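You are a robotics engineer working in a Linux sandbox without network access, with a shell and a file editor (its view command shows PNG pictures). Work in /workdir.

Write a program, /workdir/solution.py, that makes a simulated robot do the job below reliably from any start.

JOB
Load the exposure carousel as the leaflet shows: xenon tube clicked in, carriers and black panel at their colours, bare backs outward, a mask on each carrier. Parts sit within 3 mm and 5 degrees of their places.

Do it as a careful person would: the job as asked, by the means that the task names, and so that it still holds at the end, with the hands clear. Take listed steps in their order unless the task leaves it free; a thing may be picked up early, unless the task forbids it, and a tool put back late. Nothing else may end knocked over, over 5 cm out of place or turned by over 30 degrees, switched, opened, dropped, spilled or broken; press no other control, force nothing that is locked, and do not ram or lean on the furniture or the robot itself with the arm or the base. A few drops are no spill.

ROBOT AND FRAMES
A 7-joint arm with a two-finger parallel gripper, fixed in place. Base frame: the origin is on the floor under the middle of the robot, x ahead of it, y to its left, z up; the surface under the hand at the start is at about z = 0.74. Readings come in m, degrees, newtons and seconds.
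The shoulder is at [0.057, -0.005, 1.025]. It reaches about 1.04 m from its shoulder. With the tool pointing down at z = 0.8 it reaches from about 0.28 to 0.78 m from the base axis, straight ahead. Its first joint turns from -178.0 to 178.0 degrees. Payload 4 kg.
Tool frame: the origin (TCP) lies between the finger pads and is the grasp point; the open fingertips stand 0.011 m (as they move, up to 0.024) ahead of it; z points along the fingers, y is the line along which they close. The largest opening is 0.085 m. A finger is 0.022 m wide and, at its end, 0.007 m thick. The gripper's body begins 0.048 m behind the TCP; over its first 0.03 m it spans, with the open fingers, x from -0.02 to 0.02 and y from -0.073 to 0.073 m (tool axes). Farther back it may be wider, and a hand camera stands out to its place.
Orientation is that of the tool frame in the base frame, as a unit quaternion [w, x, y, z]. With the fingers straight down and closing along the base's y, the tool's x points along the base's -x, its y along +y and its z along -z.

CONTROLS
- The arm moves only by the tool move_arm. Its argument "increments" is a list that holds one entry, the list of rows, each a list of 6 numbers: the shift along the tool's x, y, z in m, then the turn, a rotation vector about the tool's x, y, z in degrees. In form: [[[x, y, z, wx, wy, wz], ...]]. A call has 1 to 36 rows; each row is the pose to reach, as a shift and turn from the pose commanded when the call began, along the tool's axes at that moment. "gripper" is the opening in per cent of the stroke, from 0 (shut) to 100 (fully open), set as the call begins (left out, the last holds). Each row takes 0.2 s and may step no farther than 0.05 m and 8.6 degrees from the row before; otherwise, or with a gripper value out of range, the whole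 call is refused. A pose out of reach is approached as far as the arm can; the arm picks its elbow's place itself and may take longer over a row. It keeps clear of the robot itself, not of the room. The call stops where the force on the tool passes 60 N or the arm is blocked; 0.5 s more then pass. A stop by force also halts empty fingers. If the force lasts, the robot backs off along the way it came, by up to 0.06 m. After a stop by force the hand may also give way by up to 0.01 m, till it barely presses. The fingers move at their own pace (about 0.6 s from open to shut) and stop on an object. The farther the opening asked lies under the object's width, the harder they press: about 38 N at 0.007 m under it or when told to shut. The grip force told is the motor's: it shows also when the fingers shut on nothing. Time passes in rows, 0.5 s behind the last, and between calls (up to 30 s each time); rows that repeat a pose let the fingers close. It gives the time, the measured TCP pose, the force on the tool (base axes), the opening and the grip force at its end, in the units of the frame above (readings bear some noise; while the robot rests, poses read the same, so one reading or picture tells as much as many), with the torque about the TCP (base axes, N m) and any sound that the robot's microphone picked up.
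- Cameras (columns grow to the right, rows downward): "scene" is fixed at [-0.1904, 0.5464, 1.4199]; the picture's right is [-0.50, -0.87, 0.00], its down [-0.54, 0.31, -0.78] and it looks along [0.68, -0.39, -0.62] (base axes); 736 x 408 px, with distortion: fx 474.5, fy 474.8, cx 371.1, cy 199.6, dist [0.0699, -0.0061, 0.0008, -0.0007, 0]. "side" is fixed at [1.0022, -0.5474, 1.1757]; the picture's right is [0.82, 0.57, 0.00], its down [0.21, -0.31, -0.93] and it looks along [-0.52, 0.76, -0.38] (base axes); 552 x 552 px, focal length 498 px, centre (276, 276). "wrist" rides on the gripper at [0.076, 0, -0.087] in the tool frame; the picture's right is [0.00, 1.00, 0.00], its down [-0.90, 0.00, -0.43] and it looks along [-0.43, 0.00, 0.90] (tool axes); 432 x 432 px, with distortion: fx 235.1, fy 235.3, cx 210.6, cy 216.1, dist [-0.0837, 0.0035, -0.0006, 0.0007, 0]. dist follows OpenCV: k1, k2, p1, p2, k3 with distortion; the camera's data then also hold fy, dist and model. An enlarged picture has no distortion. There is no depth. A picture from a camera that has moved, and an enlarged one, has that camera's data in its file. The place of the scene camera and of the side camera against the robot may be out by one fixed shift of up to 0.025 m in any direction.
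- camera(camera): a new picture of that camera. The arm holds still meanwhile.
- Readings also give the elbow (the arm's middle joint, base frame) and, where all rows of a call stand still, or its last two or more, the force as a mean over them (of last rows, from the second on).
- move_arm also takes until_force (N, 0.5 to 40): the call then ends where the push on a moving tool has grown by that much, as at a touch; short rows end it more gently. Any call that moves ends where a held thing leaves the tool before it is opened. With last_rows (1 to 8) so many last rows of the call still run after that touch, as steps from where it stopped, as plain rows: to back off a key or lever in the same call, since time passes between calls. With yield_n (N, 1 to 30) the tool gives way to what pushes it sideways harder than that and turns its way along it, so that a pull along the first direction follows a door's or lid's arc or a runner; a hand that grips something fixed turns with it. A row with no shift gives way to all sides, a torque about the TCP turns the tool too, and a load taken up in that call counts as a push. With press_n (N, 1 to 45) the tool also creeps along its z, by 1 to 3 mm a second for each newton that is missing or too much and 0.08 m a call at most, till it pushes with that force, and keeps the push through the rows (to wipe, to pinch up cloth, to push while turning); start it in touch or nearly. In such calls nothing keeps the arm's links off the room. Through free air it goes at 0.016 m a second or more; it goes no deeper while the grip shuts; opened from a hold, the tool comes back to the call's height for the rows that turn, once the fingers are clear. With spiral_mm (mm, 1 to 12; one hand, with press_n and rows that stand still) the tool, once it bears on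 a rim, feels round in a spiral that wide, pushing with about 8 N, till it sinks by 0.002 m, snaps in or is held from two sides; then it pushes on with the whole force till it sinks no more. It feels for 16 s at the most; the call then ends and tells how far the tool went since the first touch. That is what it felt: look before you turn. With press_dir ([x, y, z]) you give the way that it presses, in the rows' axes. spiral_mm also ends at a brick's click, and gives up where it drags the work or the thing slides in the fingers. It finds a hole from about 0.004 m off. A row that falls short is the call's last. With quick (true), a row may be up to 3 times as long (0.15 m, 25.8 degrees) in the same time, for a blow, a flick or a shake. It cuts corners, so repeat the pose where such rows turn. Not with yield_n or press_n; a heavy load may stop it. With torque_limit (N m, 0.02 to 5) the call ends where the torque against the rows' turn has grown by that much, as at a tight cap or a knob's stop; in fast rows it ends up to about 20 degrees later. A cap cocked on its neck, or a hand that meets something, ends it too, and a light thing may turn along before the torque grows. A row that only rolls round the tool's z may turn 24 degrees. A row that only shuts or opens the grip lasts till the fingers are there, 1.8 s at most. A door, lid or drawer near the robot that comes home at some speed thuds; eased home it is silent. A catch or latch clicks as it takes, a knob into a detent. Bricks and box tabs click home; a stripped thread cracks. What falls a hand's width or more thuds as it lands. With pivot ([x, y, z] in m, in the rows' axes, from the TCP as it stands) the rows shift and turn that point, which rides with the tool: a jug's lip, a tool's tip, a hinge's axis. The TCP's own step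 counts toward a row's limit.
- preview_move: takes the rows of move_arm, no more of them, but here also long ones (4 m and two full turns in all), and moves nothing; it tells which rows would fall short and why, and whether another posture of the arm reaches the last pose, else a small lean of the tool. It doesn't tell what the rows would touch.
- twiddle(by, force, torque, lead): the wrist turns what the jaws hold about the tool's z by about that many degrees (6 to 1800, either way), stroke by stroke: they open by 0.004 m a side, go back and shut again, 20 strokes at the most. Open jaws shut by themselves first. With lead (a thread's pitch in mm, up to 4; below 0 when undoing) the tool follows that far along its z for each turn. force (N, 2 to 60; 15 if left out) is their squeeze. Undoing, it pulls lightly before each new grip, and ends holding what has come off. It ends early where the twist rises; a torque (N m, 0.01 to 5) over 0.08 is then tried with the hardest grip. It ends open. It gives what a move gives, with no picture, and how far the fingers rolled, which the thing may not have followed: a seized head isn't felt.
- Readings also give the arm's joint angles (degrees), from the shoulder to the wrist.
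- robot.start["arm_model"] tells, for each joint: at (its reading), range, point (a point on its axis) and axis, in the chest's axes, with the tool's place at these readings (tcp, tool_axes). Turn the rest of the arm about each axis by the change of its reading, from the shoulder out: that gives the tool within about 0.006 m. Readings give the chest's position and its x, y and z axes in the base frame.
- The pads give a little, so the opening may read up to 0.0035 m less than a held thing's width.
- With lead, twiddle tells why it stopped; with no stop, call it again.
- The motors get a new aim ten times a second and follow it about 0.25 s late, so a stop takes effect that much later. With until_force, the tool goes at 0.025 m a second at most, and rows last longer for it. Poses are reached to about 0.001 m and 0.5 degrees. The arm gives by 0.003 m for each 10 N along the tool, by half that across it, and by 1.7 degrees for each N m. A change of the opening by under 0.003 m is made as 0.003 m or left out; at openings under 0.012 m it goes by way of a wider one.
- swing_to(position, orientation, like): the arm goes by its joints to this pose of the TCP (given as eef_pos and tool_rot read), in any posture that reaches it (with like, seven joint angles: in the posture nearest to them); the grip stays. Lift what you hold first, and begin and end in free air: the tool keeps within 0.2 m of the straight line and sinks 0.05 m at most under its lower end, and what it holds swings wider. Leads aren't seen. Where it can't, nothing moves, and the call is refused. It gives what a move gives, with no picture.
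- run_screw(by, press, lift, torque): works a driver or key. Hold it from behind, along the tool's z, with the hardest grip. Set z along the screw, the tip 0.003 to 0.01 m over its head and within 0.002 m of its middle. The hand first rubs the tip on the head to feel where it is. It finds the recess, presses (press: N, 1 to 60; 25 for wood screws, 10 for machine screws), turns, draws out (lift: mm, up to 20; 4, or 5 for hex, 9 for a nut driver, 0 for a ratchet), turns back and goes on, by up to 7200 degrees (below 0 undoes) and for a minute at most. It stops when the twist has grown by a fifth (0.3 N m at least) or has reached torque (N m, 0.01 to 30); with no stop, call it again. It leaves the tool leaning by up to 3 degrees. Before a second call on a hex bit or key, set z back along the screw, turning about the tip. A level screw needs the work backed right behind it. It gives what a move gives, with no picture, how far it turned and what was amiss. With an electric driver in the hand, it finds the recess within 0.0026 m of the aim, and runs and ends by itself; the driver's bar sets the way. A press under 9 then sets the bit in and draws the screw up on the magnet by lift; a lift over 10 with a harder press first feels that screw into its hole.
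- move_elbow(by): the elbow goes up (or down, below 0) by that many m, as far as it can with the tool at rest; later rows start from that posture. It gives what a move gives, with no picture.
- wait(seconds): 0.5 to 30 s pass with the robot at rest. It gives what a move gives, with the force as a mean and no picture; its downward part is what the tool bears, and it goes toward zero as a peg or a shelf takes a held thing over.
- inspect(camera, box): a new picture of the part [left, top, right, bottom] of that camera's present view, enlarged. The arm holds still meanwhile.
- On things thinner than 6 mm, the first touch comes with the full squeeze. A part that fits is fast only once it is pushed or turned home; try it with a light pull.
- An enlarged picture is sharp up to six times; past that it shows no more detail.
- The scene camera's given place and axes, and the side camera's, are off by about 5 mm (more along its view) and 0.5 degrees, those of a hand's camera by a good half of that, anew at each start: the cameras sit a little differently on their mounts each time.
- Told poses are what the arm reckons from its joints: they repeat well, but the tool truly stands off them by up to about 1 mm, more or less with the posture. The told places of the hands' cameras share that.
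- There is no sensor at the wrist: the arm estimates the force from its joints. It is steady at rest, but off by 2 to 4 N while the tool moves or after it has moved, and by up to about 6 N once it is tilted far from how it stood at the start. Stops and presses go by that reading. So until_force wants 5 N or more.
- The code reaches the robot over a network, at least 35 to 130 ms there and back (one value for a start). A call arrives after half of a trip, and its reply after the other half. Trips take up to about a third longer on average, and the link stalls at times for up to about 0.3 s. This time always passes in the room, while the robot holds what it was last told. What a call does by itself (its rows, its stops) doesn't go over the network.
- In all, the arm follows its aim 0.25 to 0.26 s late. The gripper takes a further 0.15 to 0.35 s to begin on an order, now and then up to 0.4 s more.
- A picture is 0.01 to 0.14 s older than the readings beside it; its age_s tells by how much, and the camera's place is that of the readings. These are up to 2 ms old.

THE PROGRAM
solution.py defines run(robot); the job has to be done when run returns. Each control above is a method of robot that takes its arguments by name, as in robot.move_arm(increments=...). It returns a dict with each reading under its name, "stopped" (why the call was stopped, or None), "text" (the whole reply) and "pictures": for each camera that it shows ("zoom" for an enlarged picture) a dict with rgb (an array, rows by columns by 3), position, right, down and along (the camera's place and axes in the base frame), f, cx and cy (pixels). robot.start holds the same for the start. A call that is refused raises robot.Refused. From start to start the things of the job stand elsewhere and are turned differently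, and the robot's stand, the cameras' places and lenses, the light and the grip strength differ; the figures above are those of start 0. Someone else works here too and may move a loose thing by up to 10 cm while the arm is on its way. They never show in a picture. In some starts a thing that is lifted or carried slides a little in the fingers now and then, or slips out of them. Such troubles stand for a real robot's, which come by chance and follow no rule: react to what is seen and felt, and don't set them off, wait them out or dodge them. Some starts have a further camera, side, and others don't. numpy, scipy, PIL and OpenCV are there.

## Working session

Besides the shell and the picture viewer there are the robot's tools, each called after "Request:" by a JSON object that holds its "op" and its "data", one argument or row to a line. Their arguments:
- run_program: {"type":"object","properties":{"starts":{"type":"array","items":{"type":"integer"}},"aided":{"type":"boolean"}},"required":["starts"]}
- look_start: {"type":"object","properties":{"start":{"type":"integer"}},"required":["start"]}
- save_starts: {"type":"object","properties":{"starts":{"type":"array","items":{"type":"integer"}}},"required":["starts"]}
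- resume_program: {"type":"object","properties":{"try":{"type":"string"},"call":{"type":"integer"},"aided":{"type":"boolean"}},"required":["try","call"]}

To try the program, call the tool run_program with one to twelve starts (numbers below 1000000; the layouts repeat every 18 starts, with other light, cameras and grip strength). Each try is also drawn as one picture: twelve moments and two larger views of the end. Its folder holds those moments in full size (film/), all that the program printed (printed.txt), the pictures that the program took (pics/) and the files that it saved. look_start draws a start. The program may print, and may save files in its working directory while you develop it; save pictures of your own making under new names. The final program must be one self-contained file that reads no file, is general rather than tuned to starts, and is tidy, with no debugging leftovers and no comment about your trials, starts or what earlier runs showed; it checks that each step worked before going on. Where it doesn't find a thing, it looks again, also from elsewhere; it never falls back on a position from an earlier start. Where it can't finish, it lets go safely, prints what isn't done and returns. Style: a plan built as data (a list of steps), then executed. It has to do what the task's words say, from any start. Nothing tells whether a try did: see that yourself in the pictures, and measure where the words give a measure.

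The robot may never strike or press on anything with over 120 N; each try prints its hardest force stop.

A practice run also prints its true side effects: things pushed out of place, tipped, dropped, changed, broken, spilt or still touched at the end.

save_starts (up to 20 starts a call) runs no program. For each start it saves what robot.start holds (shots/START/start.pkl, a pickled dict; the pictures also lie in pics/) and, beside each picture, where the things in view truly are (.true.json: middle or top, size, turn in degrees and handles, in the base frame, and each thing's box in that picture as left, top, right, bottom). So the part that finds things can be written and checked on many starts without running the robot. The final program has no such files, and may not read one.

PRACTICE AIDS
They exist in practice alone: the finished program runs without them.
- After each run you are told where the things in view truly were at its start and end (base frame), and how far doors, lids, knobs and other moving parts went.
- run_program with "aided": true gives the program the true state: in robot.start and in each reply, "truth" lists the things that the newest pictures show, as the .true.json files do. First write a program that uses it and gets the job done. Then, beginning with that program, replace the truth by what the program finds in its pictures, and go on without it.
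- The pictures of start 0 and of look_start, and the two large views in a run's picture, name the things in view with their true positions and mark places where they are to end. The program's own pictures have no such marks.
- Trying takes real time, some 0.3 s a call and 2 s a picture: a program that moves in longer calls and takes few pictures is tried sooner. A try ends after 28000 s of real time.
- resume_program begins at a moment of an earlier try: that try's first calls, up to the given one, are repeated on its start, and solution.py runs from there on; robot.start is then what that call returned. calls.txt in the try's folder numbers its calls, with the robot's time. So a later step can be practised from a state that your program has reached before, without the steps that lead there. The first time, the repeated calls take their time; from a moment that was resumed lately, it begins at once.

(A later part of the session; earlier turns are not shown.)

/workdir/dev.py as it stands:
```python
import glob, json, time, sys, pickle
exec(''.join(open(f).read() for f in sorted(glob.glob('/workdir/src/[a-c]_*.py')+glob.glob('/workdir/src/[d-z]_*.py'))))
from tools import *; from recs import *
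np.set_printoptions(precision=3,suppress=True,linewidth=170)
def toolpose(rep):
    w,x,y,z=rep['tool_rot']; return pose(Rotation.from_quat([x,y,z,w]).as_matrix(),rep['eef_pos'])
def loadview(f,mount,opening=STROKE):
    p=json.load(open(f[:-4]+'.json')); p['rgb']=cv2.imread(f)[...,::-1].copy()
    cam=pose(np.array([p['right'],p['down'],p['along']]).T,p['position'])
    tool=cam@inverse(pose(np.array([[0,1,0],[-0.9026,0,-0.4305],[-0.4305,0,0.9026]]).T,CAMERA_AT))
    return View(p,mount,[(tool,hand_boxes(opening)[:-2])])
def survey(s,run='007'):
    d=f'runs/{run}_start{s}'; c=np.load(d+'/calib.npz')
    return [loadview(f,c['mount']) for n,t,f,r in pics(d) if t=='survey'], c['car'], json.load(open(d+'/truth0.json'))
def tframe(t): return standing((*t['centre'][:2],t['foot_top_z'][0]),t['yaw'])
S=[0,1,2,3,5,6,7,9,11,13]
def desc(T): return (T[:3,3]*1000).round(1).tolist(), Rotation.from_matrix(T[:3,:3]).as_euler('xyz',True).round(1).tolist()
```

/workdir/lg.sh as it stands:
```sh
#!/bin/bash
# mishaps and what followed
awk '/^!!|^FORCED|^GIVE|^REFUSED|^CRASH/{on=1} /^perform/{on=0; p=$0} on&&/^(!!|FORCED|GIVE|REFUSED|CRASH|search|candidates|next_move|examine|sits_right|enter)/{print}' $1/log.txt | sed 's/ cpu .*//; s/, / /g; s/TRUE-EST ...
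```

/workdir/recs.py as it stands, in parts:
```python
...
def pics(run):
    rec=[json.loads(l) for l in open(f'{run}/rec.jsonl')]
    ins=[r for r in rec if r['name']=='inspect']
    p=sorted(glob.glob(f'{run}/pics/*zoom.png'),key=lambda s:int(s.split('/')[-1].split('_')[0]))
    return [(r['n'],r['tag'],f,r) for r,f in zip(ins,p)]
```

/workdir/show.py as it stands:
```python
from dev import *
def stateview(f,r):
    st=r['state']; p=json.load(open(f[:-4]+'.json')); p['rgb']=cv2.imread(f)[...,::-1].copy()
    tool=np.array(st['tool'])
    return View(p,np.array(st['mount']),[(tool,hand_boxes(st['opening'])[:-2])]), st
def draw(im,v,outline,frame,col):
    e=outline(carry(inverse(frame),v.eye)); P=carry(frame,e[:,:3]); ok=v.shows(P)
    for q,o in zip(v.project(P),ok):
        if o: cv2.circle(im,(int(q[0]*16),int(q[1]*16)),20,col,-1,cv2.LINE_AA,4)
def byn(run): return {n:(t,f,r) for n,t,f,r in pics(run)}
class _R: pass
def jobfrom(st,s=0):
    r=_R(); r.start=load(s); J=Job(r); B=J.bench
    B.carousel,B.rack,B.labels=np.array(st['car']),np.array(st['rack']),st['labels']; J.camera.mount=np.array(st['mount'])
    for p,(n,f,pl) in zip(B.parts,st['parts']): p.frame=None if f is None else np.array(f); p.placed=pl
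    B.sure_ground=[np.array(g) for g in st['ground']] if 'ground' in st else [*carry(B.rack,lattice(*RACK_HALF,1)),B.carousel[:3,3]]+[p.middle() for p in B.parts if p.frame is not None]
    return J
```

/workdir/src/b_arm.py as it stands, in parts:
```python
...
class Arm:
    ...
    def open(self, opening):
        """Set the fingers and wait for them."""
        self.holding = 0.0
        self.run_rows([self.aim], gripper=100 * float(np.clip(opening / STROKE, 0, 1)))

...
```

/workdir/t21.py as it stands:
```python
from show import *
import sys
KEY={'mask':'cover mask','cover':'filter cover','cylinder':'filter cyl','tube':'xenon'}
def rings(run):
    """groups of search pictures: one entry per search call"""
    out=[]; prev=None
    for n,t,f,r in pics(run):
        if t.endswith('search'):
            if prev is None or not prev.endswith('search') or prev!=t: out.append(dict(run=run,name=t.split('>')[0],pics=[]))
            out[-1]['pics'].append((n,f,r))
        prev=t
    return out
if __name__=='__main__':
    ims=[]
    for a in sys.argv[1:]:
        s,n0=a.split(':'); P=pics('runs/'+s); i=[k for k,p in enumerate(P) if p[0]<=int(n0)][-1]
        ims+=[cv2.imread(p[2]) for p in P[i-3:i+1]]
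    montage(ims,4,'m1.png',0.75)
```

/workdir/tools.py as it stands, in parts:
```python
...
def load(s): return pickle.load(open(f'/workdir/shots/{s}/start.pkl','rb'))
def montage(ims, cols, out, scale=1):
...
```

View /workdir/start0/pics/000_scene.png

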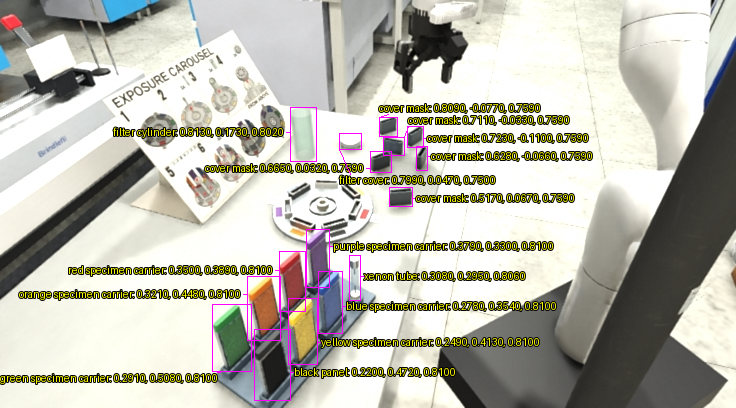

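```bash
cd /workdir && (timeout 560 python3 t24.py carrier 'runs/012_start[16]' > o1.txt 2>&1 & timeout 560 python3 t24.py carrier 'runs/012_start[79]' > o2.txt 2>&1; wait); cat o1.txt o2.txt
```

```text
012 1 202 blu T90 87(d1 t90) 65(d2 t90) | 87(d1 t90) 72(d106 t115) 5s
012 1 271 yel TNone 87(d-1 t90) 76(d-1 t101) | 88(d-1 t90) 79(d-1 t97) 5s
012 1 404 red TNone 52(d-1 t90) 51(d-1 t90) | 58(d-1 t90) 52(d-1 t90) 5s
012 1 442 ora TNone 84(d-1 t90) 65(d-1 t87) | 87(d-1 t90) 66(d-1 t120) 5s
012 1 741 bla TNone 62(d-1 t163) 59(d-1 t164) | 64(d-1 t152) 63(d-1 t161) 7s
012 1 920 ora TNone 88(d-1 t90) 72(d-1 t97) | 89(d-1 t90) 71(d-1 t108) 4s
012 6 265 gre T90 33(d159 t0) 28(d162 t0) | 37(d159 t180) 33(d157 t180) 4s
012 6 357 blu T0 69(d28 t32) 67(d28 t32) | 65(d1 t0) 59(d5 t7) 5s
012 6 457 bla T90 83(d2 t90) 62(d6 t101) | 83(d2 t90) 56(d19 t88) 6s
012 6 494 ora T0 78(d2 t0) 67(d36 t37) | 79(d2 t0) 65(d35 t35) 5s
012 7 234 gre T0 69(d4 t4) 68(d22 t22) | 70(d1 t0) 64(d7 t6) 6s
012 7 274 blu T34 63(d1 t34) 57(d14 t48) | 59(d1 t34) 58(d9 t43) 6s
012 7 310 yel T81 78(d5 t86) 75(d14 t99) | 73(d4 t85) 71(d105 t90) 5s
012 7 411 pur T7 72(d8 t15) 71(d13 t19) | 68(d2 t5) 64(d8 t15) 5s
012 7 482 ora T7 71(d16 t22) 70(d29 t37) | 68(d4 t10) 64(d10 t15) 5s
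012 7 517 bla T90 85(d1 t90) 61(d10 t99) | 85(d1 t90) 65(d6 t97) 6s
012 7 577 blu T34 50(d25 t55) 49(d20 t46) | 57(d1 t34) 54(d12 t45) 5s
012 9 184 yel T90 91(d1 t90) 84(d6 t96) | 87(d1 t90) 80(d9 t98) 5s
012 9 264 blu T90 86(d0 t90) 78(d9 t99) | 89(d0 t90) 79(d10 t100) 5s
012 9 297 red T75 87(d1 t76) 72(d107 t109) | 90(d1 t76) 74(d106 t109) 5s
012 9 384 red T90 86(d0 t90) 80(d11 t100) | 86(d1 t90) 74(d14 t104) 4s
012 9 426 red T90 90(d1 t90) 83(d9 t100) | 89(d1 t90) 77(d13 t102) 5s
012 9 484 pur T6 71(d11 t16) 70(d8 t14) | 66(d1 t5) 62(d13 t19) 6s
012 9 521 pur T90 86(d0 t90) 75(d10 t101) | 91(d1 t90) 77(d8 t99) 5s
012 9 549 pur T90 88(d1 t90) 79(d8 t95) | 91(d1 t90) 79(d9 t98) 5s
012 9 586 bla T92 82(d1 t93) 76(d7 t100) | 84(d1 t92) 76(d7 t98) 8s
012 9 751 blu T85 80(d2 t84) 75(d6 t90) | 75(d1 t85) 69(d8 t92) 5s
```

```bash
cd /workdir && (timeout 560 python3 t24.py tube,cylinder,cover,mask 'runs/012_start[16]' > o1.txt 2>&1 & timeout 560 python3 t24.py tube,cylinder,cover,mask 'runs/012_start[79]' > o2.txt 2>&1; wait); cat o1.txt o2.txt; cat t21.py; python3 t21.py 012_start6:265
```

```text
012 6 62 tub T0 66(d2 t0) 66(d2 t0) | 72(d2 t0) 72(d2 t0) 13s
012 6 133 cyl T0 68(d3 t180) 67(d3 t0) | 67(d2 t0) 67(d2 t180) 13s
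012 6 200 cov T0 81(d3 t0) 80(d3 t0) | 89(d3 t0) 88(d3 t0) 4s
012 6 651 mas T85 71(d2 t88) 71(d1 t92) | 79(d2 t86) 79(d2 t93) 6s
012 6 686 mas T90 72(d3 t90) 72(d3 t90) | 85(d2 t90) 84(d2 t90) 6s
012 6 762 mas T0 65(d4 t2) 63(d3 t180) | 81(d3 t180) 81(d3 t0) 6s
012 6 825 mas T0 70(d2 t179) 70(d2 t1) | 85(d2 t180) 85(d2 t0) 6s
012 6 889 cov T0 39(d117 t0) 39(d118 t0) | 39(d117 t0) 38(d117 t0) 4s
012 6 992 cov T0 43(d298 t59) 42(d304 t38) | 48(d302 t68) 46(d312 t28) 5s
012 6 1073 cov T0 45(d301 t69) 43(d365 t68) | 47(d297 t48) 45(d312 t62) 5s
012 6 1159 cov T0 54(d562 t0) 50(d567 t1) | 61(d560 t0) 61(d560 t0) 5s
012 6 1191 cov T0 56(d568 t0) 53(d562 t0) | 60(d566 t0) 60(d568 t0) 4s
012 7 68 tub T0 57(d1 t0) 54(d2 t0) | 65(d1 t0) 65(d1 t0) 13s
012 7 137 cyl T17 73(d2 t163) 72(d1 t17) | 66(d1 t163) 65(d2 t17) 13s
012 7 695 mas T90 68(d1 t86) | 84(d1 t90) 84(d1 t90) 6s
012 7 728 mas T90 75(d1 t90) 75(d1 t90) | 85(d1 t90) 85(d1 t90) 6s
012 7 764 mas T90 75(d1 t90) 75(d1 t90) | 89(d1 t90) 89(d1 t90) 6s
012 7 833 mas T84 70(d1 t90) 70(d1 t85) | 72(d1 t96) 72(d1 t96) 7s
012 9 826 mas T0 70(d1 t1) 70(d1 t2) | 80(d1 t179) 80(d1 t0) 6s
012 9 2142 mas T90 78(d1 t90) 77(d1 t90) | 88(d1 t90) 88(d1 t90) 6s
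012 9 2209 mas T0 69(d1 t3) 68(d1 t177) | 83(d1 t180) 83(d1 t0) 6s
012 9 2294 mas T3 56(d201 t43) 54(d172 t32) | 49(d177 t149) 47(d167 t180) 6s
012 9 2377 mas T3 49(d267 t0) 48(d245 t35) | 49(d281 t173) 49(d281 t174) 6s
012 9 3350 mas T0 47(d183 t90) | 56(d187 t90) 55(d187 t91) 6s
from show import *
import sys
KEY={'mask':'cover mask','cover':'filter cover','cylinder':'filter cyl','tube':'xenon'}
def rings(run):
    """groups of search pictures: one entry per search call"""
    out=[]; prev=None
    for n,t,f,r in pics(run):
        if t.endswith('search'):
            if prev is None or not prev.endswith('search') or prev!=t: out.append(dict(run=run,name=t.split('>')[0],pics=[]))
            out[-1]['pics'].append((n,f,r))
        prev=t
    return out
if __name__=='__main__':
    ims=[]
    for a in sys.argv[1:]:
        s,n0=a.split(':'); P=pics('runs/'+s); i=[k for k,p in enumerate(P) if p[0]<=int(n0)][-1]
        ims+=[cv2.imread(p[2]) for p in P[i-3:i+1]]
    montage(ims,4,'m1.png',0.75)
```

```bash
cd /workdir && python3 t21.py 012_start6:268; ./lg.sh runs/012_start6 150 | head -40
```

```text
FORCED DROP [459.0 361.4 908.4]
!! 59 tube>centre/put slip
candidates 69 -> 4 [(0.64 [445 370 798] 0) (0.57 [445 370 806] 0) (0.55 [445 370 812] 0)]
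candidates 77 -> 6 [(0.69 [445 370 797] 0) (0.57 [445 370 804] 0) (0.56 [445 369 816] 0)]
search 77 -> tube ([445.3 370.1 740.0] [0.0 -0.0 -135.9]) T [1.7 0.9 -0.0] yaw -62.0/-135.9 tilt 0/0
next_move 77 -> cost 0.0+0.0 side 60 tilt 0 slant 0/0 open 0.032 rel 0.0 final from [445.3 370.1 740.0]
examine 83 -> T [1.4 0.3 -0.3] yaw -62.0/-135.9 tilt 0/0
enter 104 -> True
sits_right 109 -> True T [2.3 0.5 0.0] yaw 2.0/-70.7 tilt 0/0
FORCED DROP [689.5 -21.4 909.2]
!! 130 cylinder>centre/put slip
candidates 139 -> 4 [(0.64 [684 -11 802] 0) (0.64 [684 -11 803] 179) (0.43 [678 -8 805] 8)]
candidates 147 -> 6 [(0.65 [684 -11 802] 179) (0.64 [684 -11 802] 0) (0.51 [685 -11 807] 0)]
search 147 -> cylinder ([684.6 -12.0 865.0] [-180.0 0.0 -19.9]) T [2.4 -0.0 -0.5] yaw 17.0/-19.9 tilt 0/180
next_move 147 -> cost 0.0+0.0 side 0 tilt 0 slant 0/0 open 0.07 rel 0.0 final from [684.6 -12.0 865.0]
examine 153 -> T [1.9 0.2 -0.3] yaw 17.0/-19.9 tilt 0/0
enter 174 -> True
sits_right 178 -> True T [2.3 0.3 -0.5] yaw -34.0/-70.7 tilt 0/0
FORCED DROP [838.5 17.8 819.1]
!! 197 cover>centre/put slip
candidates 206 -> 4 [(0.8 [851 12 751] 2) (0.66 [852 11 756] 14) (0.46 [852 14 762] 32)]
candidates 214 -> 6 [(0.86 [851 12 752] 6) (0.44 [853 11 761] 163) (0.43 [849 14 760] 157)]
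search 214 -> cover ([850.3 11.7 742.6] [3.8 -5.4 173.9]) T [3.7 -0.3 -2.5] yaw 38.0/173.9 tilt 0/7
next_move 214 -> cost 2.7+2.9 side 210 tilt 30 slant 23/30 open 0.072 rel 0.0 final from [850.3 11.7 742.6]
examine 220 -> T [3.7 -0.0 -2.3] yaw 38.0/175.7 tilt 0/7
enter 238 -> True
sits_right 242 -> True T [2.9 1.2 2.0] yaw 63.0/-160.7 tilt 0/0
FORCED DROP [428.9 590.5 904.2]
!! 262 green>green/put slip
candidates 271 -> 4 [(0.24 [365 591 921] 163) (0.24 [375 611 825] 7) (0.21 [367 591 917] 161)]
candidates 279 -> 4 [(0.23 [370 591 926] 161) (0.23 [376 609 823] 6) (0.21 [367 595 921] 163)]
candidates 288 -> 4 [(0.48 [364 697 761] 89) (0.41 [350 696 784] 116) (0.41 [312 708 754] 101)]
candidates 296 -> 6 [(0.72 [364 697 762] 89) (0.62 [363 696 763] 90) (0.59 [336 798 769] 97)]
search 296 -> green ([393.1 644.0 762.5] [-75.9 -90.0 13.7]) T [0.0 1.0 -0.5] yaw 129.0/13.7 tilt 90/90
!! 296 green>green/next_move no grip gets at the green
FORCED DROP [419.9 409.0 903.8]
!! 354 blue>blue/put slip
candidates 364 -> 4 [(0.69 [422 419 811] 7) (0.68 [430 417 811] 14) (0.68 [417 415 809] 0)]
candidates 372 -> 6 [(0.72 [413 413 916] 176) (0.7 [431 421 912] 162) (0.7 [433 415 914] 162)]
search 372 -> blue ([410.5 412.2 976.2] [176.7 0.3 116.2]) T [4.3 1.6 -106.3] yaw -62.0/116.2 tilt 0/177
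```

View /workdir/m1.png

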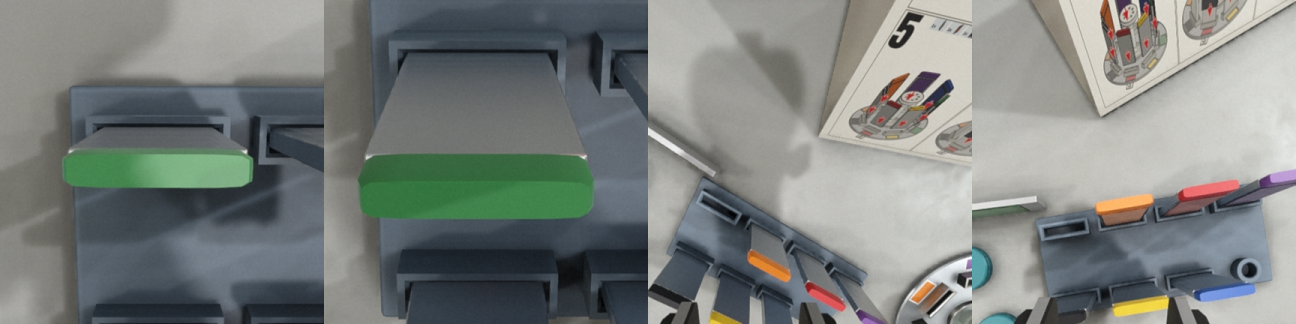

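```bash
cd /workdir && cat t23.py; python3 t23.py 2>&1 | cut -c1-200 | tail -50
```

```text
import glob,sys,re,collections
L=collections.Counter(); S=[]
for run in sorted(sum([glob.glob(f'runs/{g}_start*') for g in sys.argv[1:]],[])):
    forced=False; name=None; pick=None; path=0; pos=None; per=[0,0]
    for l in open(run+'/log.txt'):
        if l.startswith('perform'): name=l.split('===== ')[1].split()[0]
        m=re.match(r'\s+(\d+) move_ (\d+) (\{.*?\})? ?([\d.]+) \[(.*?)\] \[.*?\] ([\d.]+) ([\d.]+)',l)
        if m:
            p=[float(x) for x in m[5].split(',')]; t=float(m[4]); f=float(m[7])
            if pos: path+=sum((a-b)**2 for a,b in zip(p,pos))**.5
            pos=p
            if m[3] and 'gripper' in m[3] and f>8: pick=t; path=0; L[name if name in('tube','cylinder','cover','mask') else 'carrier']+=1; forced=False; per[0]+=1
        if l.startswith('FORCED'): forced=True
        if l.startswith('!!') and 'slipped' in l and not forced: S.append('%s %s t%.1f d%.0f'%(run[5:],name,t-pick,path*1000)); per[1]+=1
    print(run[5:],per,end='; ')
print(); print(L); print('; '.join(S))

Counter()
```

```bash
cd /workdir && python3 t23.py 009 010 011 012 | cut -c1-2500; for r in runs/009_* runs/010_* runs/011_*; do echo $r $(tail -n 3 $r/printed.txt | tr '\n' '|' | cut -c1-200); done
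```

```text
009_start0 [10, 2]; 009_start1 [16, 0]; 009_start2 [8, 1]; 009_start3 [5, 1]; 010_start10 [15, 0]; 010_start5 [15, 0]; 010_start6 [14, 0]; 010_start7 [15, 0]; 010_start8 [16, 0]; 010_start9 [15, 0]; 011_start0 [4, 1]; 011_start2 [8, 2]; 011_start3 [16, 1]; 011_start4 [1, 0]; 011_start5 [6, 1]; 011_start6 [16, 0]; 012_start1 [35, 0]; 012_start6 [22, 0]; 012_start7 [22, 1]; 012_start9 [42, 1]; 
Counter({'carrier': 194, 'mask': 60, 'tube': 16, 'cylinder': 16, 'cover': 15})
009_start0 cover t3.0 d92; 009_start0 orange t5.4 d264; 009_start2 red t2.7 d85; 009_start3 yellow t2.1 d52; 011_start0 green t3.7 d93; 011_start2 cylinder t2.4 d50; 011_start2 red t3.7 d83; 011_start3 mask t2.5 d51; 011_start5 blue t2.7 d38; 012_start7 black t6.6 d186; 012_start9 blue t10.1 d486
runs/009_start0 cover to the centre: it slipped out of the fingers; looking again|orange to the orange slot: it slipped out of the fingers; looking again|Stopped: the orange is not in sight. Not done: orange to the o
runs/009_start1 The carousel is loaded.|
runs/009_start2 red to the red slot: it slipped out of the fingers; looking again|Stopped: the red is not in sight. Not done: red to the red slot; orange to the orange slot; green to the green slot; mask to the red s
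runs/009_start3 yellow to the yellow slot: it slipped out of the fingers; looking again|Stopped: the yellow is not in sight. Not done: yellow to the yellow slot; blue to the blue slot; green to the green slot; orange
runs/010_start10
runs/010_start5
runs/010_start6
runs/010_start7
runs/010_start8
runs/010_start9
runs/011_start0 green to the green slot: it slipped out of the fingers; looking again|Stopped: the green is not in sight. Not done: green to the green slot; blue to the blue slot; yellow to the yellow slot; purple to
runs/011_start2 cylinder to the centre: it slipped out of the fingers; looking again|red to the red slot: it slipped out of the fingers; looking again|Stopped: the red is not in sight. Not done: red to the red slot;
runs/011_start3 cover to the centre: the fingers did not close on it; looking again|mask to the purple slot: it slipped out of the fingers; looking again|Stopped: the mask is not in sight. Not done: mask to the purpl
runs/011_start4 tube to the centre: it does not go into its guide; looking again|Stopped: the tube is not in sight. Not done: tube to the centre; cylinder to the centre; cover to the centre; yellow to the yellow slot
runs/011_start5 blue to the blue slot: it slipped out of the fingers; looking again|Stopped: the blue is not in sight. Not done: blue to the blue slot; red to the red slot; purple to the purple slot; black to the bla
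runs/011_start6 The carousel is loaded.|
```

```bash
cd /workdir && grep -n -v '^     ' runs/012_start6/log.txt | awk -F: '$1>0' | sed -n '/^[0-9]*:review/,$p' | head -5; grep -v '^     ' runs/012_start6/log.txt | awk '$2>=870 && $2<=910' | cut -c1-220
```

```text
lower 870 -> 0.0878 cpu 0.0
lower 871 -> 0.036 cpu 0.0
enter 871 -> True cpu 0.0
  fit 875 sits_right 0.56 [0.9, 0.7, 0.2] [0.0, 0.0, 0.0]
sits_right 875 -> True TRUE-EST [0.5, 0.5, 0.0] yaw 160.0/160.9 tilt 0/0 cpu 0.2
  fit 877 sits_right 0.79 [1.1, 2.8, 0.2] [0.0, 0.0, 4.4]
  fit 879 sits_right 0.81 [0.7, 3.3, 0.1] [0.0, 0.0, 4.5]
sits_right 879 -> False TRUE-EST [2.9, -1.8, 2.0] yaw 24.0/-160.7 tilt 0/0 cpu 0.2
  fit 881 sits_right 0.58 [-0.3, 0.2, 0.2] [0.0, 0.0, 0.0]
sits_right 881 -> True TRUE-EST [1.9, -0.5, 0.0] yaw 134.0/134.9 tilt 0/0 cpu 0.1
  fit 883 sits_right 0.59 [-0.1, 0.1, 0.2] [0.0, 0.0, 0.0]
sits_right 883 -> True TRUE-EST [2.2, 0.4, 0.0] yaw 31.0/-148.0 tilt 0/0 cpu 0.1
  fit 885 sits_right 0.53 [1.1, 1.2, 0.2] [0.0, 0.0, 0.0]
sits_right 885 -> True TRUE-EST [3.3, 1.7, 0.0] yaw 6.0/6.5 tilt 0/0 cpu 0.1
  fit 887 sits_right 0.56 [1.0, 0.8, 0.2] [0.0, 0.0, 0.0]
sits_right 887 -> True TRUE-EST [0.5, 0.5, 0.0] yaw 160.0/160.9 tilt 0/0 cpu 0.2
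perform 887 ===== cover to the centre
candidates 895 -> 4 [(0.83, [617, 262, 877], 5), (0.43, [618, 263, 887], 170), (0.38, [617, 263, 759], 0)] cpu 2.2
candidates 906 -> 6 [(0.41, [617, 263, 887], 176), (0.37, [619, 262, 884], 158), (0.37, [613, 262, 885], 160)] cpu 0.7
```

```bash
cd /workdir && grep -h '^!!\|^REFUSED\|^GIVE' runs/012_*/log.txt | grep -v slipped | sed 's/^!! [0-9]* [a-z>]*//' | cut -c1-110 | sort | uniq -c | sort -rn; grep -n 'did not get\|REFUSED' runs/012_*/log.txt | cut -c1-170 | head -20
```

```text
     16 /put it does not go into its guide
      9 /next_move no grip gets at the blue
      7 /next_move no grip gets at the black
      7 /examine it is not where it was seen
      5 /next_move no grip gets at the green
      4 /next_move no grip gets at the purple
      4 /next_move no grip gets at the orange
      4  too many tries
      2 GIVE UP black to the black slot no grip gets at the black
      2 /put the arm did not get there with it
      2 /pick the fingers did not close on it
      2 /pick something is in the way of the fingers
      1 REFUSED 1214 move_arm row 1 steps farther than a row can; nothing moved
      1 GIVE UP red to the red slot no grip gets at the black
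      1 GIVE UP purple to the purple slot no grip gets at the purple
      1 GIVE UP orange to the orange slot no grip gets at the orange
      1 GIVE UP orange to the orange slot no grip gets at the black
      1 GIVE UP mask to the orange slot too many tries
      1 GIVE UP green to the green slot no grip gets at the blue
      1 GIVE UP green to the green slot no grip gets at the black
      1 GIVE UP blue to the blue slot no grip gets at the purple
      1 GIVE UP blue to the blue slot no grip gets at the orange
      1 GIVE UP blue to the blue slot no grip gets at the black
      1 /put_back/put the arm did not get there with it
      1 /next_move no grip gets at the red
runs/012_start6/log.txt:924:!! 805 mask>purple/put the arm did not get there with it
runs/012_start6/log.txt:931:!! 811 mask>purple/put_back/put the arm did not get there with it
runs/012_start6/log.txt:1274:REFUSED 1214 move_arm row 1 steps farther than a row can; nothing moved
runs/012_start9/log.txt:479:!! 416 red>red/put the arm did not get there with it
```

```bash
cd /workdir && sed -n 905,935p runs/012_start6/log.txt | cut -c1-260; echo; sed -n 466,482p runs/012_start9/log.txt | cut -c1-260; grep -n 'does not go into' runs/012_*/log.txt | cut -c1-100
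```

```text
     787 move_ 1  1033.5 [0.8022, -0.0894, 0.8107] [0.3, -0.2, 0.2] 0.0296 0.1 [-11, 68, 14, 38, -37, 69, -101] 
     788 move_ 1  1034.3 [0.8021, -0.0892, 0.8092] [1.2, -0.1, 0.1] 0.0296 0.1 [-11, 68, 14, 38, -37, 69, -101] 
     789 move_ 1  1035.1 [0.8022, -0.0892, 0.8095] [1.2, -0.1, 0.2] 0.0296 0.1 [-11, 68, 14, 38, -37, 69, -101] 
     790 move_ 1  1035.9 [0.803, -0.0889, 0.8081] [0.1, -0.3, 0.2] 0.0296 0.0 [-11, 68, 14, 38, -37, 69, -101] 
     791 move_ 1  1036.7 [0.8032, -0.0888, 0.8095] [0.3, -0.2, -0.4] 0.0296 0.0 [-11, 68, 14, 38, -37, 69, -101] 
     792 move_ 6 {'until_force': 8} 1038.5 [0.8089, -0.0802, 0.7832] [0.8, -0.5, 0.4] 0.0296 0.0 [-10, 71, 14, 37, -37, 67, -101] 
     793 move_ 1  1039.3 [0.8092, -0.08, 0.7819] [1.2, -0.5, 1.1] 0.0296 0.2 [-10, 71, 14, 37, -37, 67, -101] 
     794 move_ 1  1040.1 [0.8104, -0.0811, 0.7818] [0.7, -0.9, 0.1] 0.0296 0.0 [-11, 71, 14, 37, -37, 67, -101] 
     795 move_ 1  1040.9 [0.8098, -0.0795, 0.7813] [0.6, -0.9, -0.4] 0.0296 0.1 [-10, 71, 14, 37, -37, 67, -101] 
     796 move_ 1  1041.7 [0.8092, -0.0813, 0.7815] [1.2, -0.5, -0.6] 0.0296 0.0 [-11, 71, 14, 37, -37, 67, -101] 
     797 move_ 1 {'gripper': 6.1} 1043.0 [0.8094, -0.0813, 0.7818] [1.3, -0.5, -0.6] 0.0136 26.7 [-11, 71, 14, 37, -37, 67, -101] 
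     798 move_ 2  1044.0 [0.8094, -0.0813, 0.7818] [1.3, -0.4, -0.6] 0.0136 27.3 [-11, 71, 14, 37, -37, 67, -101] 
     799 move_ 4  1045.6 [0.8093, -0.081, 0.8318] [0.9, 0.0, -0.9] 0.0136 27.3 [-11, 68, 15, 34, -36, 72, -104] 
     800 move_ 9  1048.0 [0.7934, 0.1392, 0.832] [1.4, -1.6, -0.7] 0.0136 27.3 [9, 62, 15, 48, -35, 60, -114] 
     801 move_ 1  1049.0 [0.7934, 0.1396, 0.8494] [0.4, -0.7, -0.5] 0.0136 27.1 [8, 61, 14, 46, -35, 63, -113] 
     802 move_ 2  1050.1 [0.7712, 0.1786, 0.8492] [1.1, -0.5, -0.3] 0.0136 26.9 [11, 60, 13, 50, -34, 62, -109] 
     803 move_ 1  1051.0 [0.7717, 0.1776, 0.8649] [2.7, -1.1, -0.5] 0.0136 27.4 [10, 60, 12, 46, -33, 67, -107] 
     804 move_ 11  1054.0 [0.651, 0.2761, 0.8663] [4.0, 0.0, -0.8] 0.0133 27.6 [17, 74, 5, 13, -23, 107, -54] 
     805 move_ 15  1056.1 [0.6368, 0.2883, 0.8833] [3.8, 5.3, -1.3] 0.0136 27.9 [24, 72, 6, 14, -13, 108, -13] {'stopped': 'stopped in row 8: the arm was blocked (hand on something out', 'stops so far': 1}
!! 805 mask>purple/put the arm did not get there with it
     806 move_ 4  1057.7 [0.6202, 0.2777, 0.9429] [0.3, 0.2, -0.4] 0.0136 27.7 [24, 65, 6, 17, -13, 111, -13] {'stops so far': 1}
     807 move_ 3  1059.0 [0.6293, 0.2556, 0.9432] [0.0, 0.7, 0.2] 0.0133 27.0 [22, 65, 6, 17, -12, 111, -11] {'stops so far': 1}
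     808 move_ 3  1060.2 [0.6451, 0.2579, 0.9151] [3.3, -3.7, 28.3] 0.0133 27.1 [21, 69, 6, 13, -12, 110, -11] {'stops so far': 1}
     809 move_ 2  1061.2 [0.6556, 0.224, 0.8964] [-0.4, 0.8, 1.5] 0.0133 26.6 [19, 69, 6, 17, -12, 107, -7] {'stops so far': 1}
     810 move_ 2  1062.3 [0.6609, 0.2236, 0.8659] [0.2, -0.5, -0.8] 0.0133 26.7 [18, 71, 6, 18, -12, 105, -7] {'stops so far': 1}
     811 move_ 6  1064.4 [0.6721, 0.1797, 0.878] [-0.4, 5.9, 2.2] 0.0136 27.7 [10, 71, 2, 19, -16, 105, -1] {'stopped': 'stopped in row 6: the arm was blocked; the commanded pose is', 'stops so far': 2}
!! 811 mask>purple/put_back/put the arm did not get there with it
     812 move_ 4  1065.9 [0.6639, 0.1736, 0.924] [0.6, -1.5, 0.3] 0.0136 27.1 [9, 68, 1, 17, -16, 110, -2] {'stops so far': 2}
     813 move_ 2  1067.0 [0.6683, 0.147, 0.9254] [1.5, -0.4, -0.4] 0.0136 27.4 [7, 68, 2, 16, -16, 111, 0] {'stops so far': 2}
     814 move_ 2  1068.0 [0.6771, 0.1478, 0.8881] [1.4, -0.7, -0.4] 0.0136 27.1 [7, 71, 2, 16, -16, 108, 1] {'stops so far': 2}
     815 move_ 2  1069.0 [0.677, 0.119, 0.8888] [0.5, -0.6, -0.9] 0.0136 26.8 [5, 70, 6, 19, -18, 108, 5] {'stops so far': 2}

     406 move_ 0 {'by': 0.2} 516.8 [0.275, 0.4534, 0.9305] [-0.4, 0.4, -0.1] 0.0853 0.1 [55, 33, -16, 85, -170, -64, 138] {'out of reach, approached as far as the arm can': 'row 1'}
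     407 move_ 3  518.0 [0.3466, 0.4954, 0.93] [0.0, 0.2, -0.8] 0.0853 0.1 [45, 45, -32, 67, -157, -74, 135] 
     408 move_ 6  519.7 [0.3457, 0.495, 0.7877] [-0.4, 0.8, 0.6] 0.0853 0.1 [46, 54, -28, 77, -152, -56, 131] 
  fit 409 examine 0.51 [0.0, -0.1, -0.0] [0.0, -0.4, 0.0]
  fit 409 examine 0.49 [0.0, 0.0, -0.0] [0.0, 0.0, 0.0]
examine 409 -> TRUE-EST [0.9, 0.7, 0.3] yaw 121.0/120.5 tilt 90/90 cpu 0.1
     410 move_ 1 {'gripper': 71.8} 521.0 [0.3455, 0.4946, 0.7875] [-0.7, 1.0, 0.5] 0.0612 0.0 [46, 54, -28, 77, -152, -56, 131] 
     411 move_ 1  521.7 [0.3461, 0.4943, 0.7739] [-0.3, 0.9, 0.4] 0.0612 0.1 [46, 56, -28, 77, -151, -54, 131] 
     412 move_ 3 {'until_force': 8} 522.8 [0.3465, 0.4946, 0.763] [0.9, 2.0, 1.6] 0.0612 0.1 [46, 57, -28, 77, -151, -53, 130] 
     413 move_ 1 {'gripper': 43.5} 524.5 [0.3461, 0.4945, 0.7632] [0.9, 1.4, 2.1] 0.0454 24.3 [46, 57, -28, 78, -150, -53, 130] 
     414 move_ 2  525.5 [0.3461, 0.4945, 0.7632] [0.5, 1.5, 1.1] 0.0454 24.4 [46, 57, -28, 78, -150, -53, 130] 
     415 move_ 4  526.8 [0.3461, 0.4947, 0.8132] [0.6, 0.2, 0.8] 0.0454 24.4 [45, 52, -29, 76, -153, -59, 132] 
     416 move_ 12  530.0 [0.3298, 0.4767, 0.8134] [-0.3, 0.4, -0.2] 0.0454 24.3 [29, 89, -104, 81, -89, -104, 175] {'out of reach, approached as far as the arm can': 'row 11 (row 11: joint 7 at its end (1 is at the shoulder); s'}
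!! 416 red>red/put the arm did not get there with it
     417 move_ 6  532.1 [0.3293, 0.4752, 0.8839] [0.3, -0.2, -1.3] 0.0454 23.8 [33, 88, -118, 78, -85, -118, 175] {'out of reach, approached as far as the arm can': 'row 6 (row 6: joint 6, 7 at its end (1 is at the shoulder); '}
     418 move_ 6  533.6 [0.3669, 0.3966, 0.8867] [-1.0, 2.8, -0.7] 0.0454 24.6 [21, 88, -117, 88, -91, -118, 175] {'out of reach, approached as far as the arm can': 'row 5 (row 5: joint 6, 7 at its end (1 is at the shoulder); '}
     419 move_ 1 {'gripper': 61.6} 535.1 [0.3668, 0.3967, 0.8868] [-0.9, 2.8, -0.2] 0.0518 0.0 [21, 88, -117, 88, -91, -118, 175] {'heard': 'thud'}
runs/012_start9/log.txt:1136:!! 958 mask>orange/put it does not go into its guide
runs/012_start9/log.txt:1333:!! 1098 mask>orange/put it does not go into its guide
runs/012_start9/log.txt:1531:!! 1239 mask>orange/put it does not go into its guide
runs/012_start9/log.txt:1726:!! 1379 mask>orange/put it does not go into its guide
runs/012_start9/log.txt:1919:!! 1515 mask>orange/put it does not go into its guide
runs/012_start9/log.txt:2111:!! 1650 mask>orange/put it does not go into its guide
runs/012_start9/log.txt:2313:!! 1795 mask>orange/put it does not go into its guide
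runs/012_start9/log.txt:2510:!! 1933 mask>orange/put it does not go into its guide
runs/012_start9/log.txt:2704:!! 2070 mask>orange/put it does not go into its guide
runs/012_start9/log.txt:3243:!! 2520 mask>orange/put it does not go into its guide
runs/012_start9/log.txt:3435:!! 2655 mask>orange/put it does not go into its guide
runs/012_start9/log.txt:3631:!! 2794 mask>orange/put it does not go into its guide
runs/012_start9/log.txt:3819:!! 2923 mask>orange/put it does not go into its guide
runs/012_start9/log.txt:4017:!! 3062 mask>orange/put it does not go into its guide
runs/012_start9/log.txt:4190:!! 3184 mask>orange/put it does not go into its guide
runs/012_start9/log.txt:4380:!! 3319 mask>orange/put it does not go into its guide
```

```bash
cd /workdir && grep -v '^     ' runs/012_start9/log.txt | awk '$2>=815 && $2<=900' | cut -c1-200 | head -50; python3 - <<'E'
from show import *
P=[p for p in pics('runs/012_start9') if 850<=p[0]<=900 and p[1].endswith('take_aim')]
print([p[0] for p in P])
montage([cv2.imread(p[2]) for p in P[:4]],4,'m1.png',0.75)
E
```

```text
!! 823 mask>orange/put it slipped out of the fingers
candidates 832 -> 4 [(0.71, [672, 184, 759], 178), (0.71, [672, 184, 759], 1), (0.7, [671, 184, 758], 178)] cpu 2.3
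candidates 841 -> 6 [(0.8, [672, 184, 758], 0), (0.8, [672, 184, 758], 179), (0.79, [672, 184, 758], 0)] cpu 1.3
search 841 -> mask ([672.2, 184.3, 740.0], [-0.0, 0.0, 40.3]) TRUE-EST [-0.2, -0.3, -0.0] yaw 40.0/40.3 tilt 0/0 cpu 6.4
next_move 841 -> cost 0.0+5.6 side 180 tilt 0 slant 0/0 open 0.0292 rel 0.036 final from [673.8, 78.9, 740.0] cpu 0.9
  fit 844 examine 0.66 [0.5, 1.5, 0.2] [0.0, 0.0, -1.1]
  fit 847 examine 0.69 [-0.1, 0.1, 0.2] [0.0, 0.0, 0.0]
  fit 847 examine 0.72 [-0.1, 0.0, 0.0] [0.0, 0.0, 0.0]
examine 847 -> TRUE-EST [0.1, -0.5, -0.3] yaw 157.0/157.5 tilt 0/0 cpu 0.2
  fit 869 measure_hold 0.6 [0.1, -0.1, 0.2] [0.1, 0.0, -1.2]
  fit 869 measure_hold 0.57 [3.1, -0.0, -7.3] [-0.1, 0.1, 0.2]
  fit 869 measure_hold 0.51 [0.6, 0.3, 8.2] [0.3, 0.0, -0.3]
  fit 869 measure_hold 0.59 [2.9, -0.0, -7.9] [-0.1, 2.1, 0.3]
  fit 869 measure_hold 0.54 [1.3, 0.1, 6.8] [0.1, 4.1, 0.2]
  fit 869 take_aim 0.58 [2.0, 1.0, 0.0] [0.0, 0.0, -0.3]
lower 876 -> 0.0866 cpu 0.0
lower 877 -> 0.0862 cpu 0.0
lower 878 -> 0.0862 cpu 0.0
enter 879 -> False cpu 0.0
  fit 882 measure_hold 0.57 [-0.3, 0.1, 0.0] [0.0, -0.1, -0.4]
  fit 882 measure_hold 0.56 [0.2, 0.2, -1.2] [0.1, 0.0, -0.3]
  fit 882 measure_hold 0.45 [3.5, 0.2, -10.3] [0.2, -0.0, 0.6]
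  fit 882 measure_hold 0.56 [0.2, 0.2, -1.2] [0.1, 0.1, -0.3]
  fit 882 measure_hold 0.52 [-1.5, 0.4, 9.4] [0.3, 4.7, 0.1]
  fit 882 take_aim 0.61 [1.8, 1.1, 0.0] [0.0, 0.0, -2.4]
lower 889 -> 0.0879 cpu 0.0
lower 890 -> 0.0863 cpu 0.0
lower 891 -> 0.0863 cpu 0.0
enter 892 -> False cpu 0.0
lower 895 -> 0.0881 cpu 0.0
lower 896 -> 0.0864 cpu 0.0
lower 897 -> 0.0864 cpu 0.0
enter 898 -> False cpu 0.0
[868, 869, 881, 882]
```

View /workdir/m1.png

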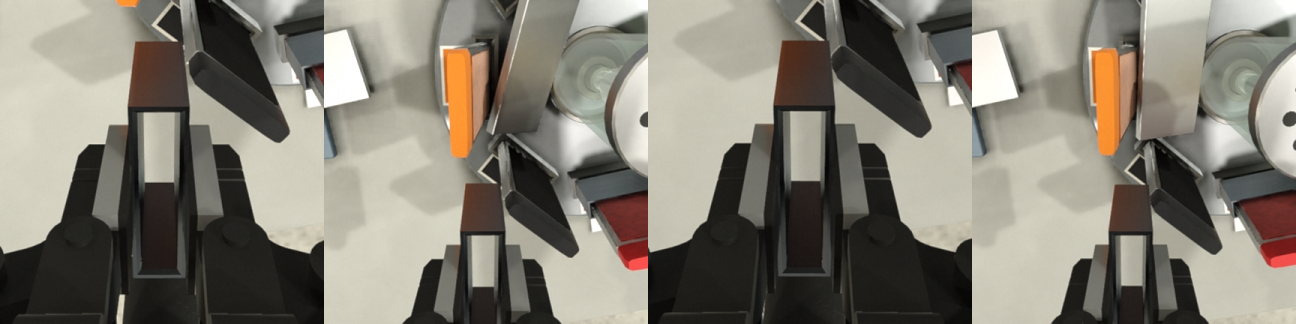

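```bash
cd /workdir && grep -rl preview --include=* . 2>/dev/null | grep -v '^./shots' | head; grep -rh -m2 -A3 'preview' runs/00[2-6]*/printed.txt runs/00[2-6]*/log.txt 2>/dev/null | cut -c1-600 | head -20; python3 - <<'E'
import pickle
s=pickle.load(open('shots/0/start.pkl','rb')); print(s['arm_model']['range'])
E
```

```text
./runs/003_start4/calls.txt
./runs/003_start4/solution.py
[[-175.0, 175.0], [-126.0, 126.0], [-175.0, 175.0], [2.0, 145.0], [-175.0, 175.0], [-117.0, 117.0], [-175.0, 175.0]]
```

```bash
cd /workdir && grep preview runs/003_start4/calls.txt | cut -c1-300 | head -5; grep -n -B1 -A2 preview runs/003_start4/solution.py | head -20; ls runs/003_start4; grep -i -h 'fall short\|would' runs/003_start4/*.txt | cut -c1-500 | head -5
```

```text
6 2.4 s preview_move
39-    print({k:v for k,v in r['pictures']['zoom'].items() if k!='rgb'},r['pictures']['zoom']['rgb'].shape)
40:    print(robot.preview_move(increments=[[[0,0,0,0,0,90]]])['text'])
41-    a.go(a.p,gripper=0); a.pic('e')
42-    print(r.get('truth'))
calls.txt
film
film.png
log.pkl
pics
printed.txt
solution.py
```

```bash
cd /workdir && tail -n 12 runs/003_start4/printed.txt | cut -c1-400; grep -h -o "'out of reach[^}]*}" runs/01[12]_*/log.txt | sed 's/row [0-9]*/row N/g' | sort | uniq -c | sort -rn | head; python3 - <<'E'
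import json,glob
for f in glob.glob('runs/012_start9/rec.jsonl'):
    for l in open(f):
        r=json.loads(l)
        if r['n'] in (416,417): print({k:v for k,v in r['rep'].items() if 'reach' in k or 'allow' in k})
E
```

```text
out of reach, approached as far as the arm can: row 7 (row 7: joint 1 at its end (1 is at the shoulder); short by 0.015 m and 0.0 degrees)
joints allow a turn about the tool's z of: [280.0, -70.0]
chest position: [0.0, -0.0001, 1.0249]
chest axes: [[1.0, 0.0001, 0.0], [-0.0001, 1.0, 0.0], [0.0, 0.0, 1.0]] dict_keys(['stopped', 'text', 'time', 'eef_pos', 'tool_rot', 'wrist_force', 'moment', 'grip_width', 'gripper_force', 'joint angles', 'elbow', 'out of reach, approached as far as the arm can', "joints allow a turn about the tool's z of", 'chest position', 'chest axes', 'truth', 'pictures']) 1.165132761001587
taken dict_keys(['stopped', 'text', 'taken', 'truth', 'pictures']) 1.653876543045044
0.80 times; it has an f, cx and cy of its own dict_keys(['stopped', 'text', '0.80 times; it has an f, cx and cy of its own', 'truth', 'pictures']) 2.0109314918518066
{'position': array([0.3736, 0.2855, 1.1467]), 'right': array([5.e-04, 1.e+00, 2.e-04]), 'down': array([ 9.026e-01, -5.000e-04,  4.306e-01]), 'along': array([ 4.305e-01, -1.000e-04, -9.026e-01]), 'f': 188.8, 'cx': 209.9, 'cy': 214.9, 'age_s': 0.053} (432, 432, 3)
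{'position': array([0.3736, 0.2854, 1.1467]), 'right': array([5.e-04, 1.e+00, 4.e-04]), 'down': array([ 9.026e-01, -5.000e-04,  4.306e-01]), 'along': array([ 4.305e-01,  1.000e-04, -9.026e-01]), 'f': 452.2, 'cx': 205.0, 'cy': 215.8, 'age_s': 0.036} (432, 432, 3)
{'position': array([0.3736, 0.2853, 1.1467]), 'right': array([5.e-04, 1.e+00, 5.e-04]), 'down': array([ 9.026e-01, -6.000e-04,  4.307e-01]), 'along': array([ 4.306e-01,  2.000e-04, -9.026e-01]), 'f': 422.0, 'cx': 205.2, 'cy': 502.9, 'age_s': 0.053} (432, 432, 3)
every row is in reach
go [0.45 0.3  1.06] -> [0.4501, 0.2853, 1.0601] 0.2 None [175.3, -46.5, 92.6, 74.9, 47.2, 98.3, 107.4] [1.6, -1.0, 0.0] 4.0 []
[{'name': 'red specimen carrier', 'centre': [0.349, 0.649, 0.81], 'size': [0.045, 0.008, 0.12], 'yaw': -38.0, 'tilt': 0, 'foot_top_z': [0.75, 0.87]}, {'name': 'cover mask', 'centre': [0.457, 0.11, 0.759], 'size': [0.05, 0.013, 0.038], 'yaw': 132.0, 'tilt': 0, 'foot_top_z': [0.74, 0.778]}, {'name': 'yellow specimen carrier', 'centre': [0.248, 0.627, 0.81], 'size': [0.045, 0.008, 0.12], 'yaw': -38.0
     91 'out of reach, approached as far as the arm can': 'row N'}
      5 'out of reach, approached as far as the arm can': 'row N', 'stops so far': 2}
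      4 'out of reach, approached as far as the arm can': 'row N (row N: joint 6, 7 at its end (1 is at the shoulder); '}
      2 'out of reach, approached as far as the arm can': 'row N (row N: joint 7 at its end (1 is at the shoulder); sho', 'stops so far': 2}
      1 'out of reach, approached as far as the arm can': 'row N (row N: joint 7 at its end (1 is at the shoulder); s'}
{'out of reach, approached as far as the arm can': 'row 11 (row 11: joint 7 at its end (1 is at the shoulder); short by 0.002 m and 7.0 degrees)', "joints allow a turn about the tool's z of": [350.0, 0.0]}
{'out of reach, approached as far as the arm can': 'row 6 (row 6: joint 6, 7 at its end (1 is at the shoulder); short by 0.007 m and 1.0 degrees)', "joints allow a turn about the tool's z of": [350.0, 0.0]}
```

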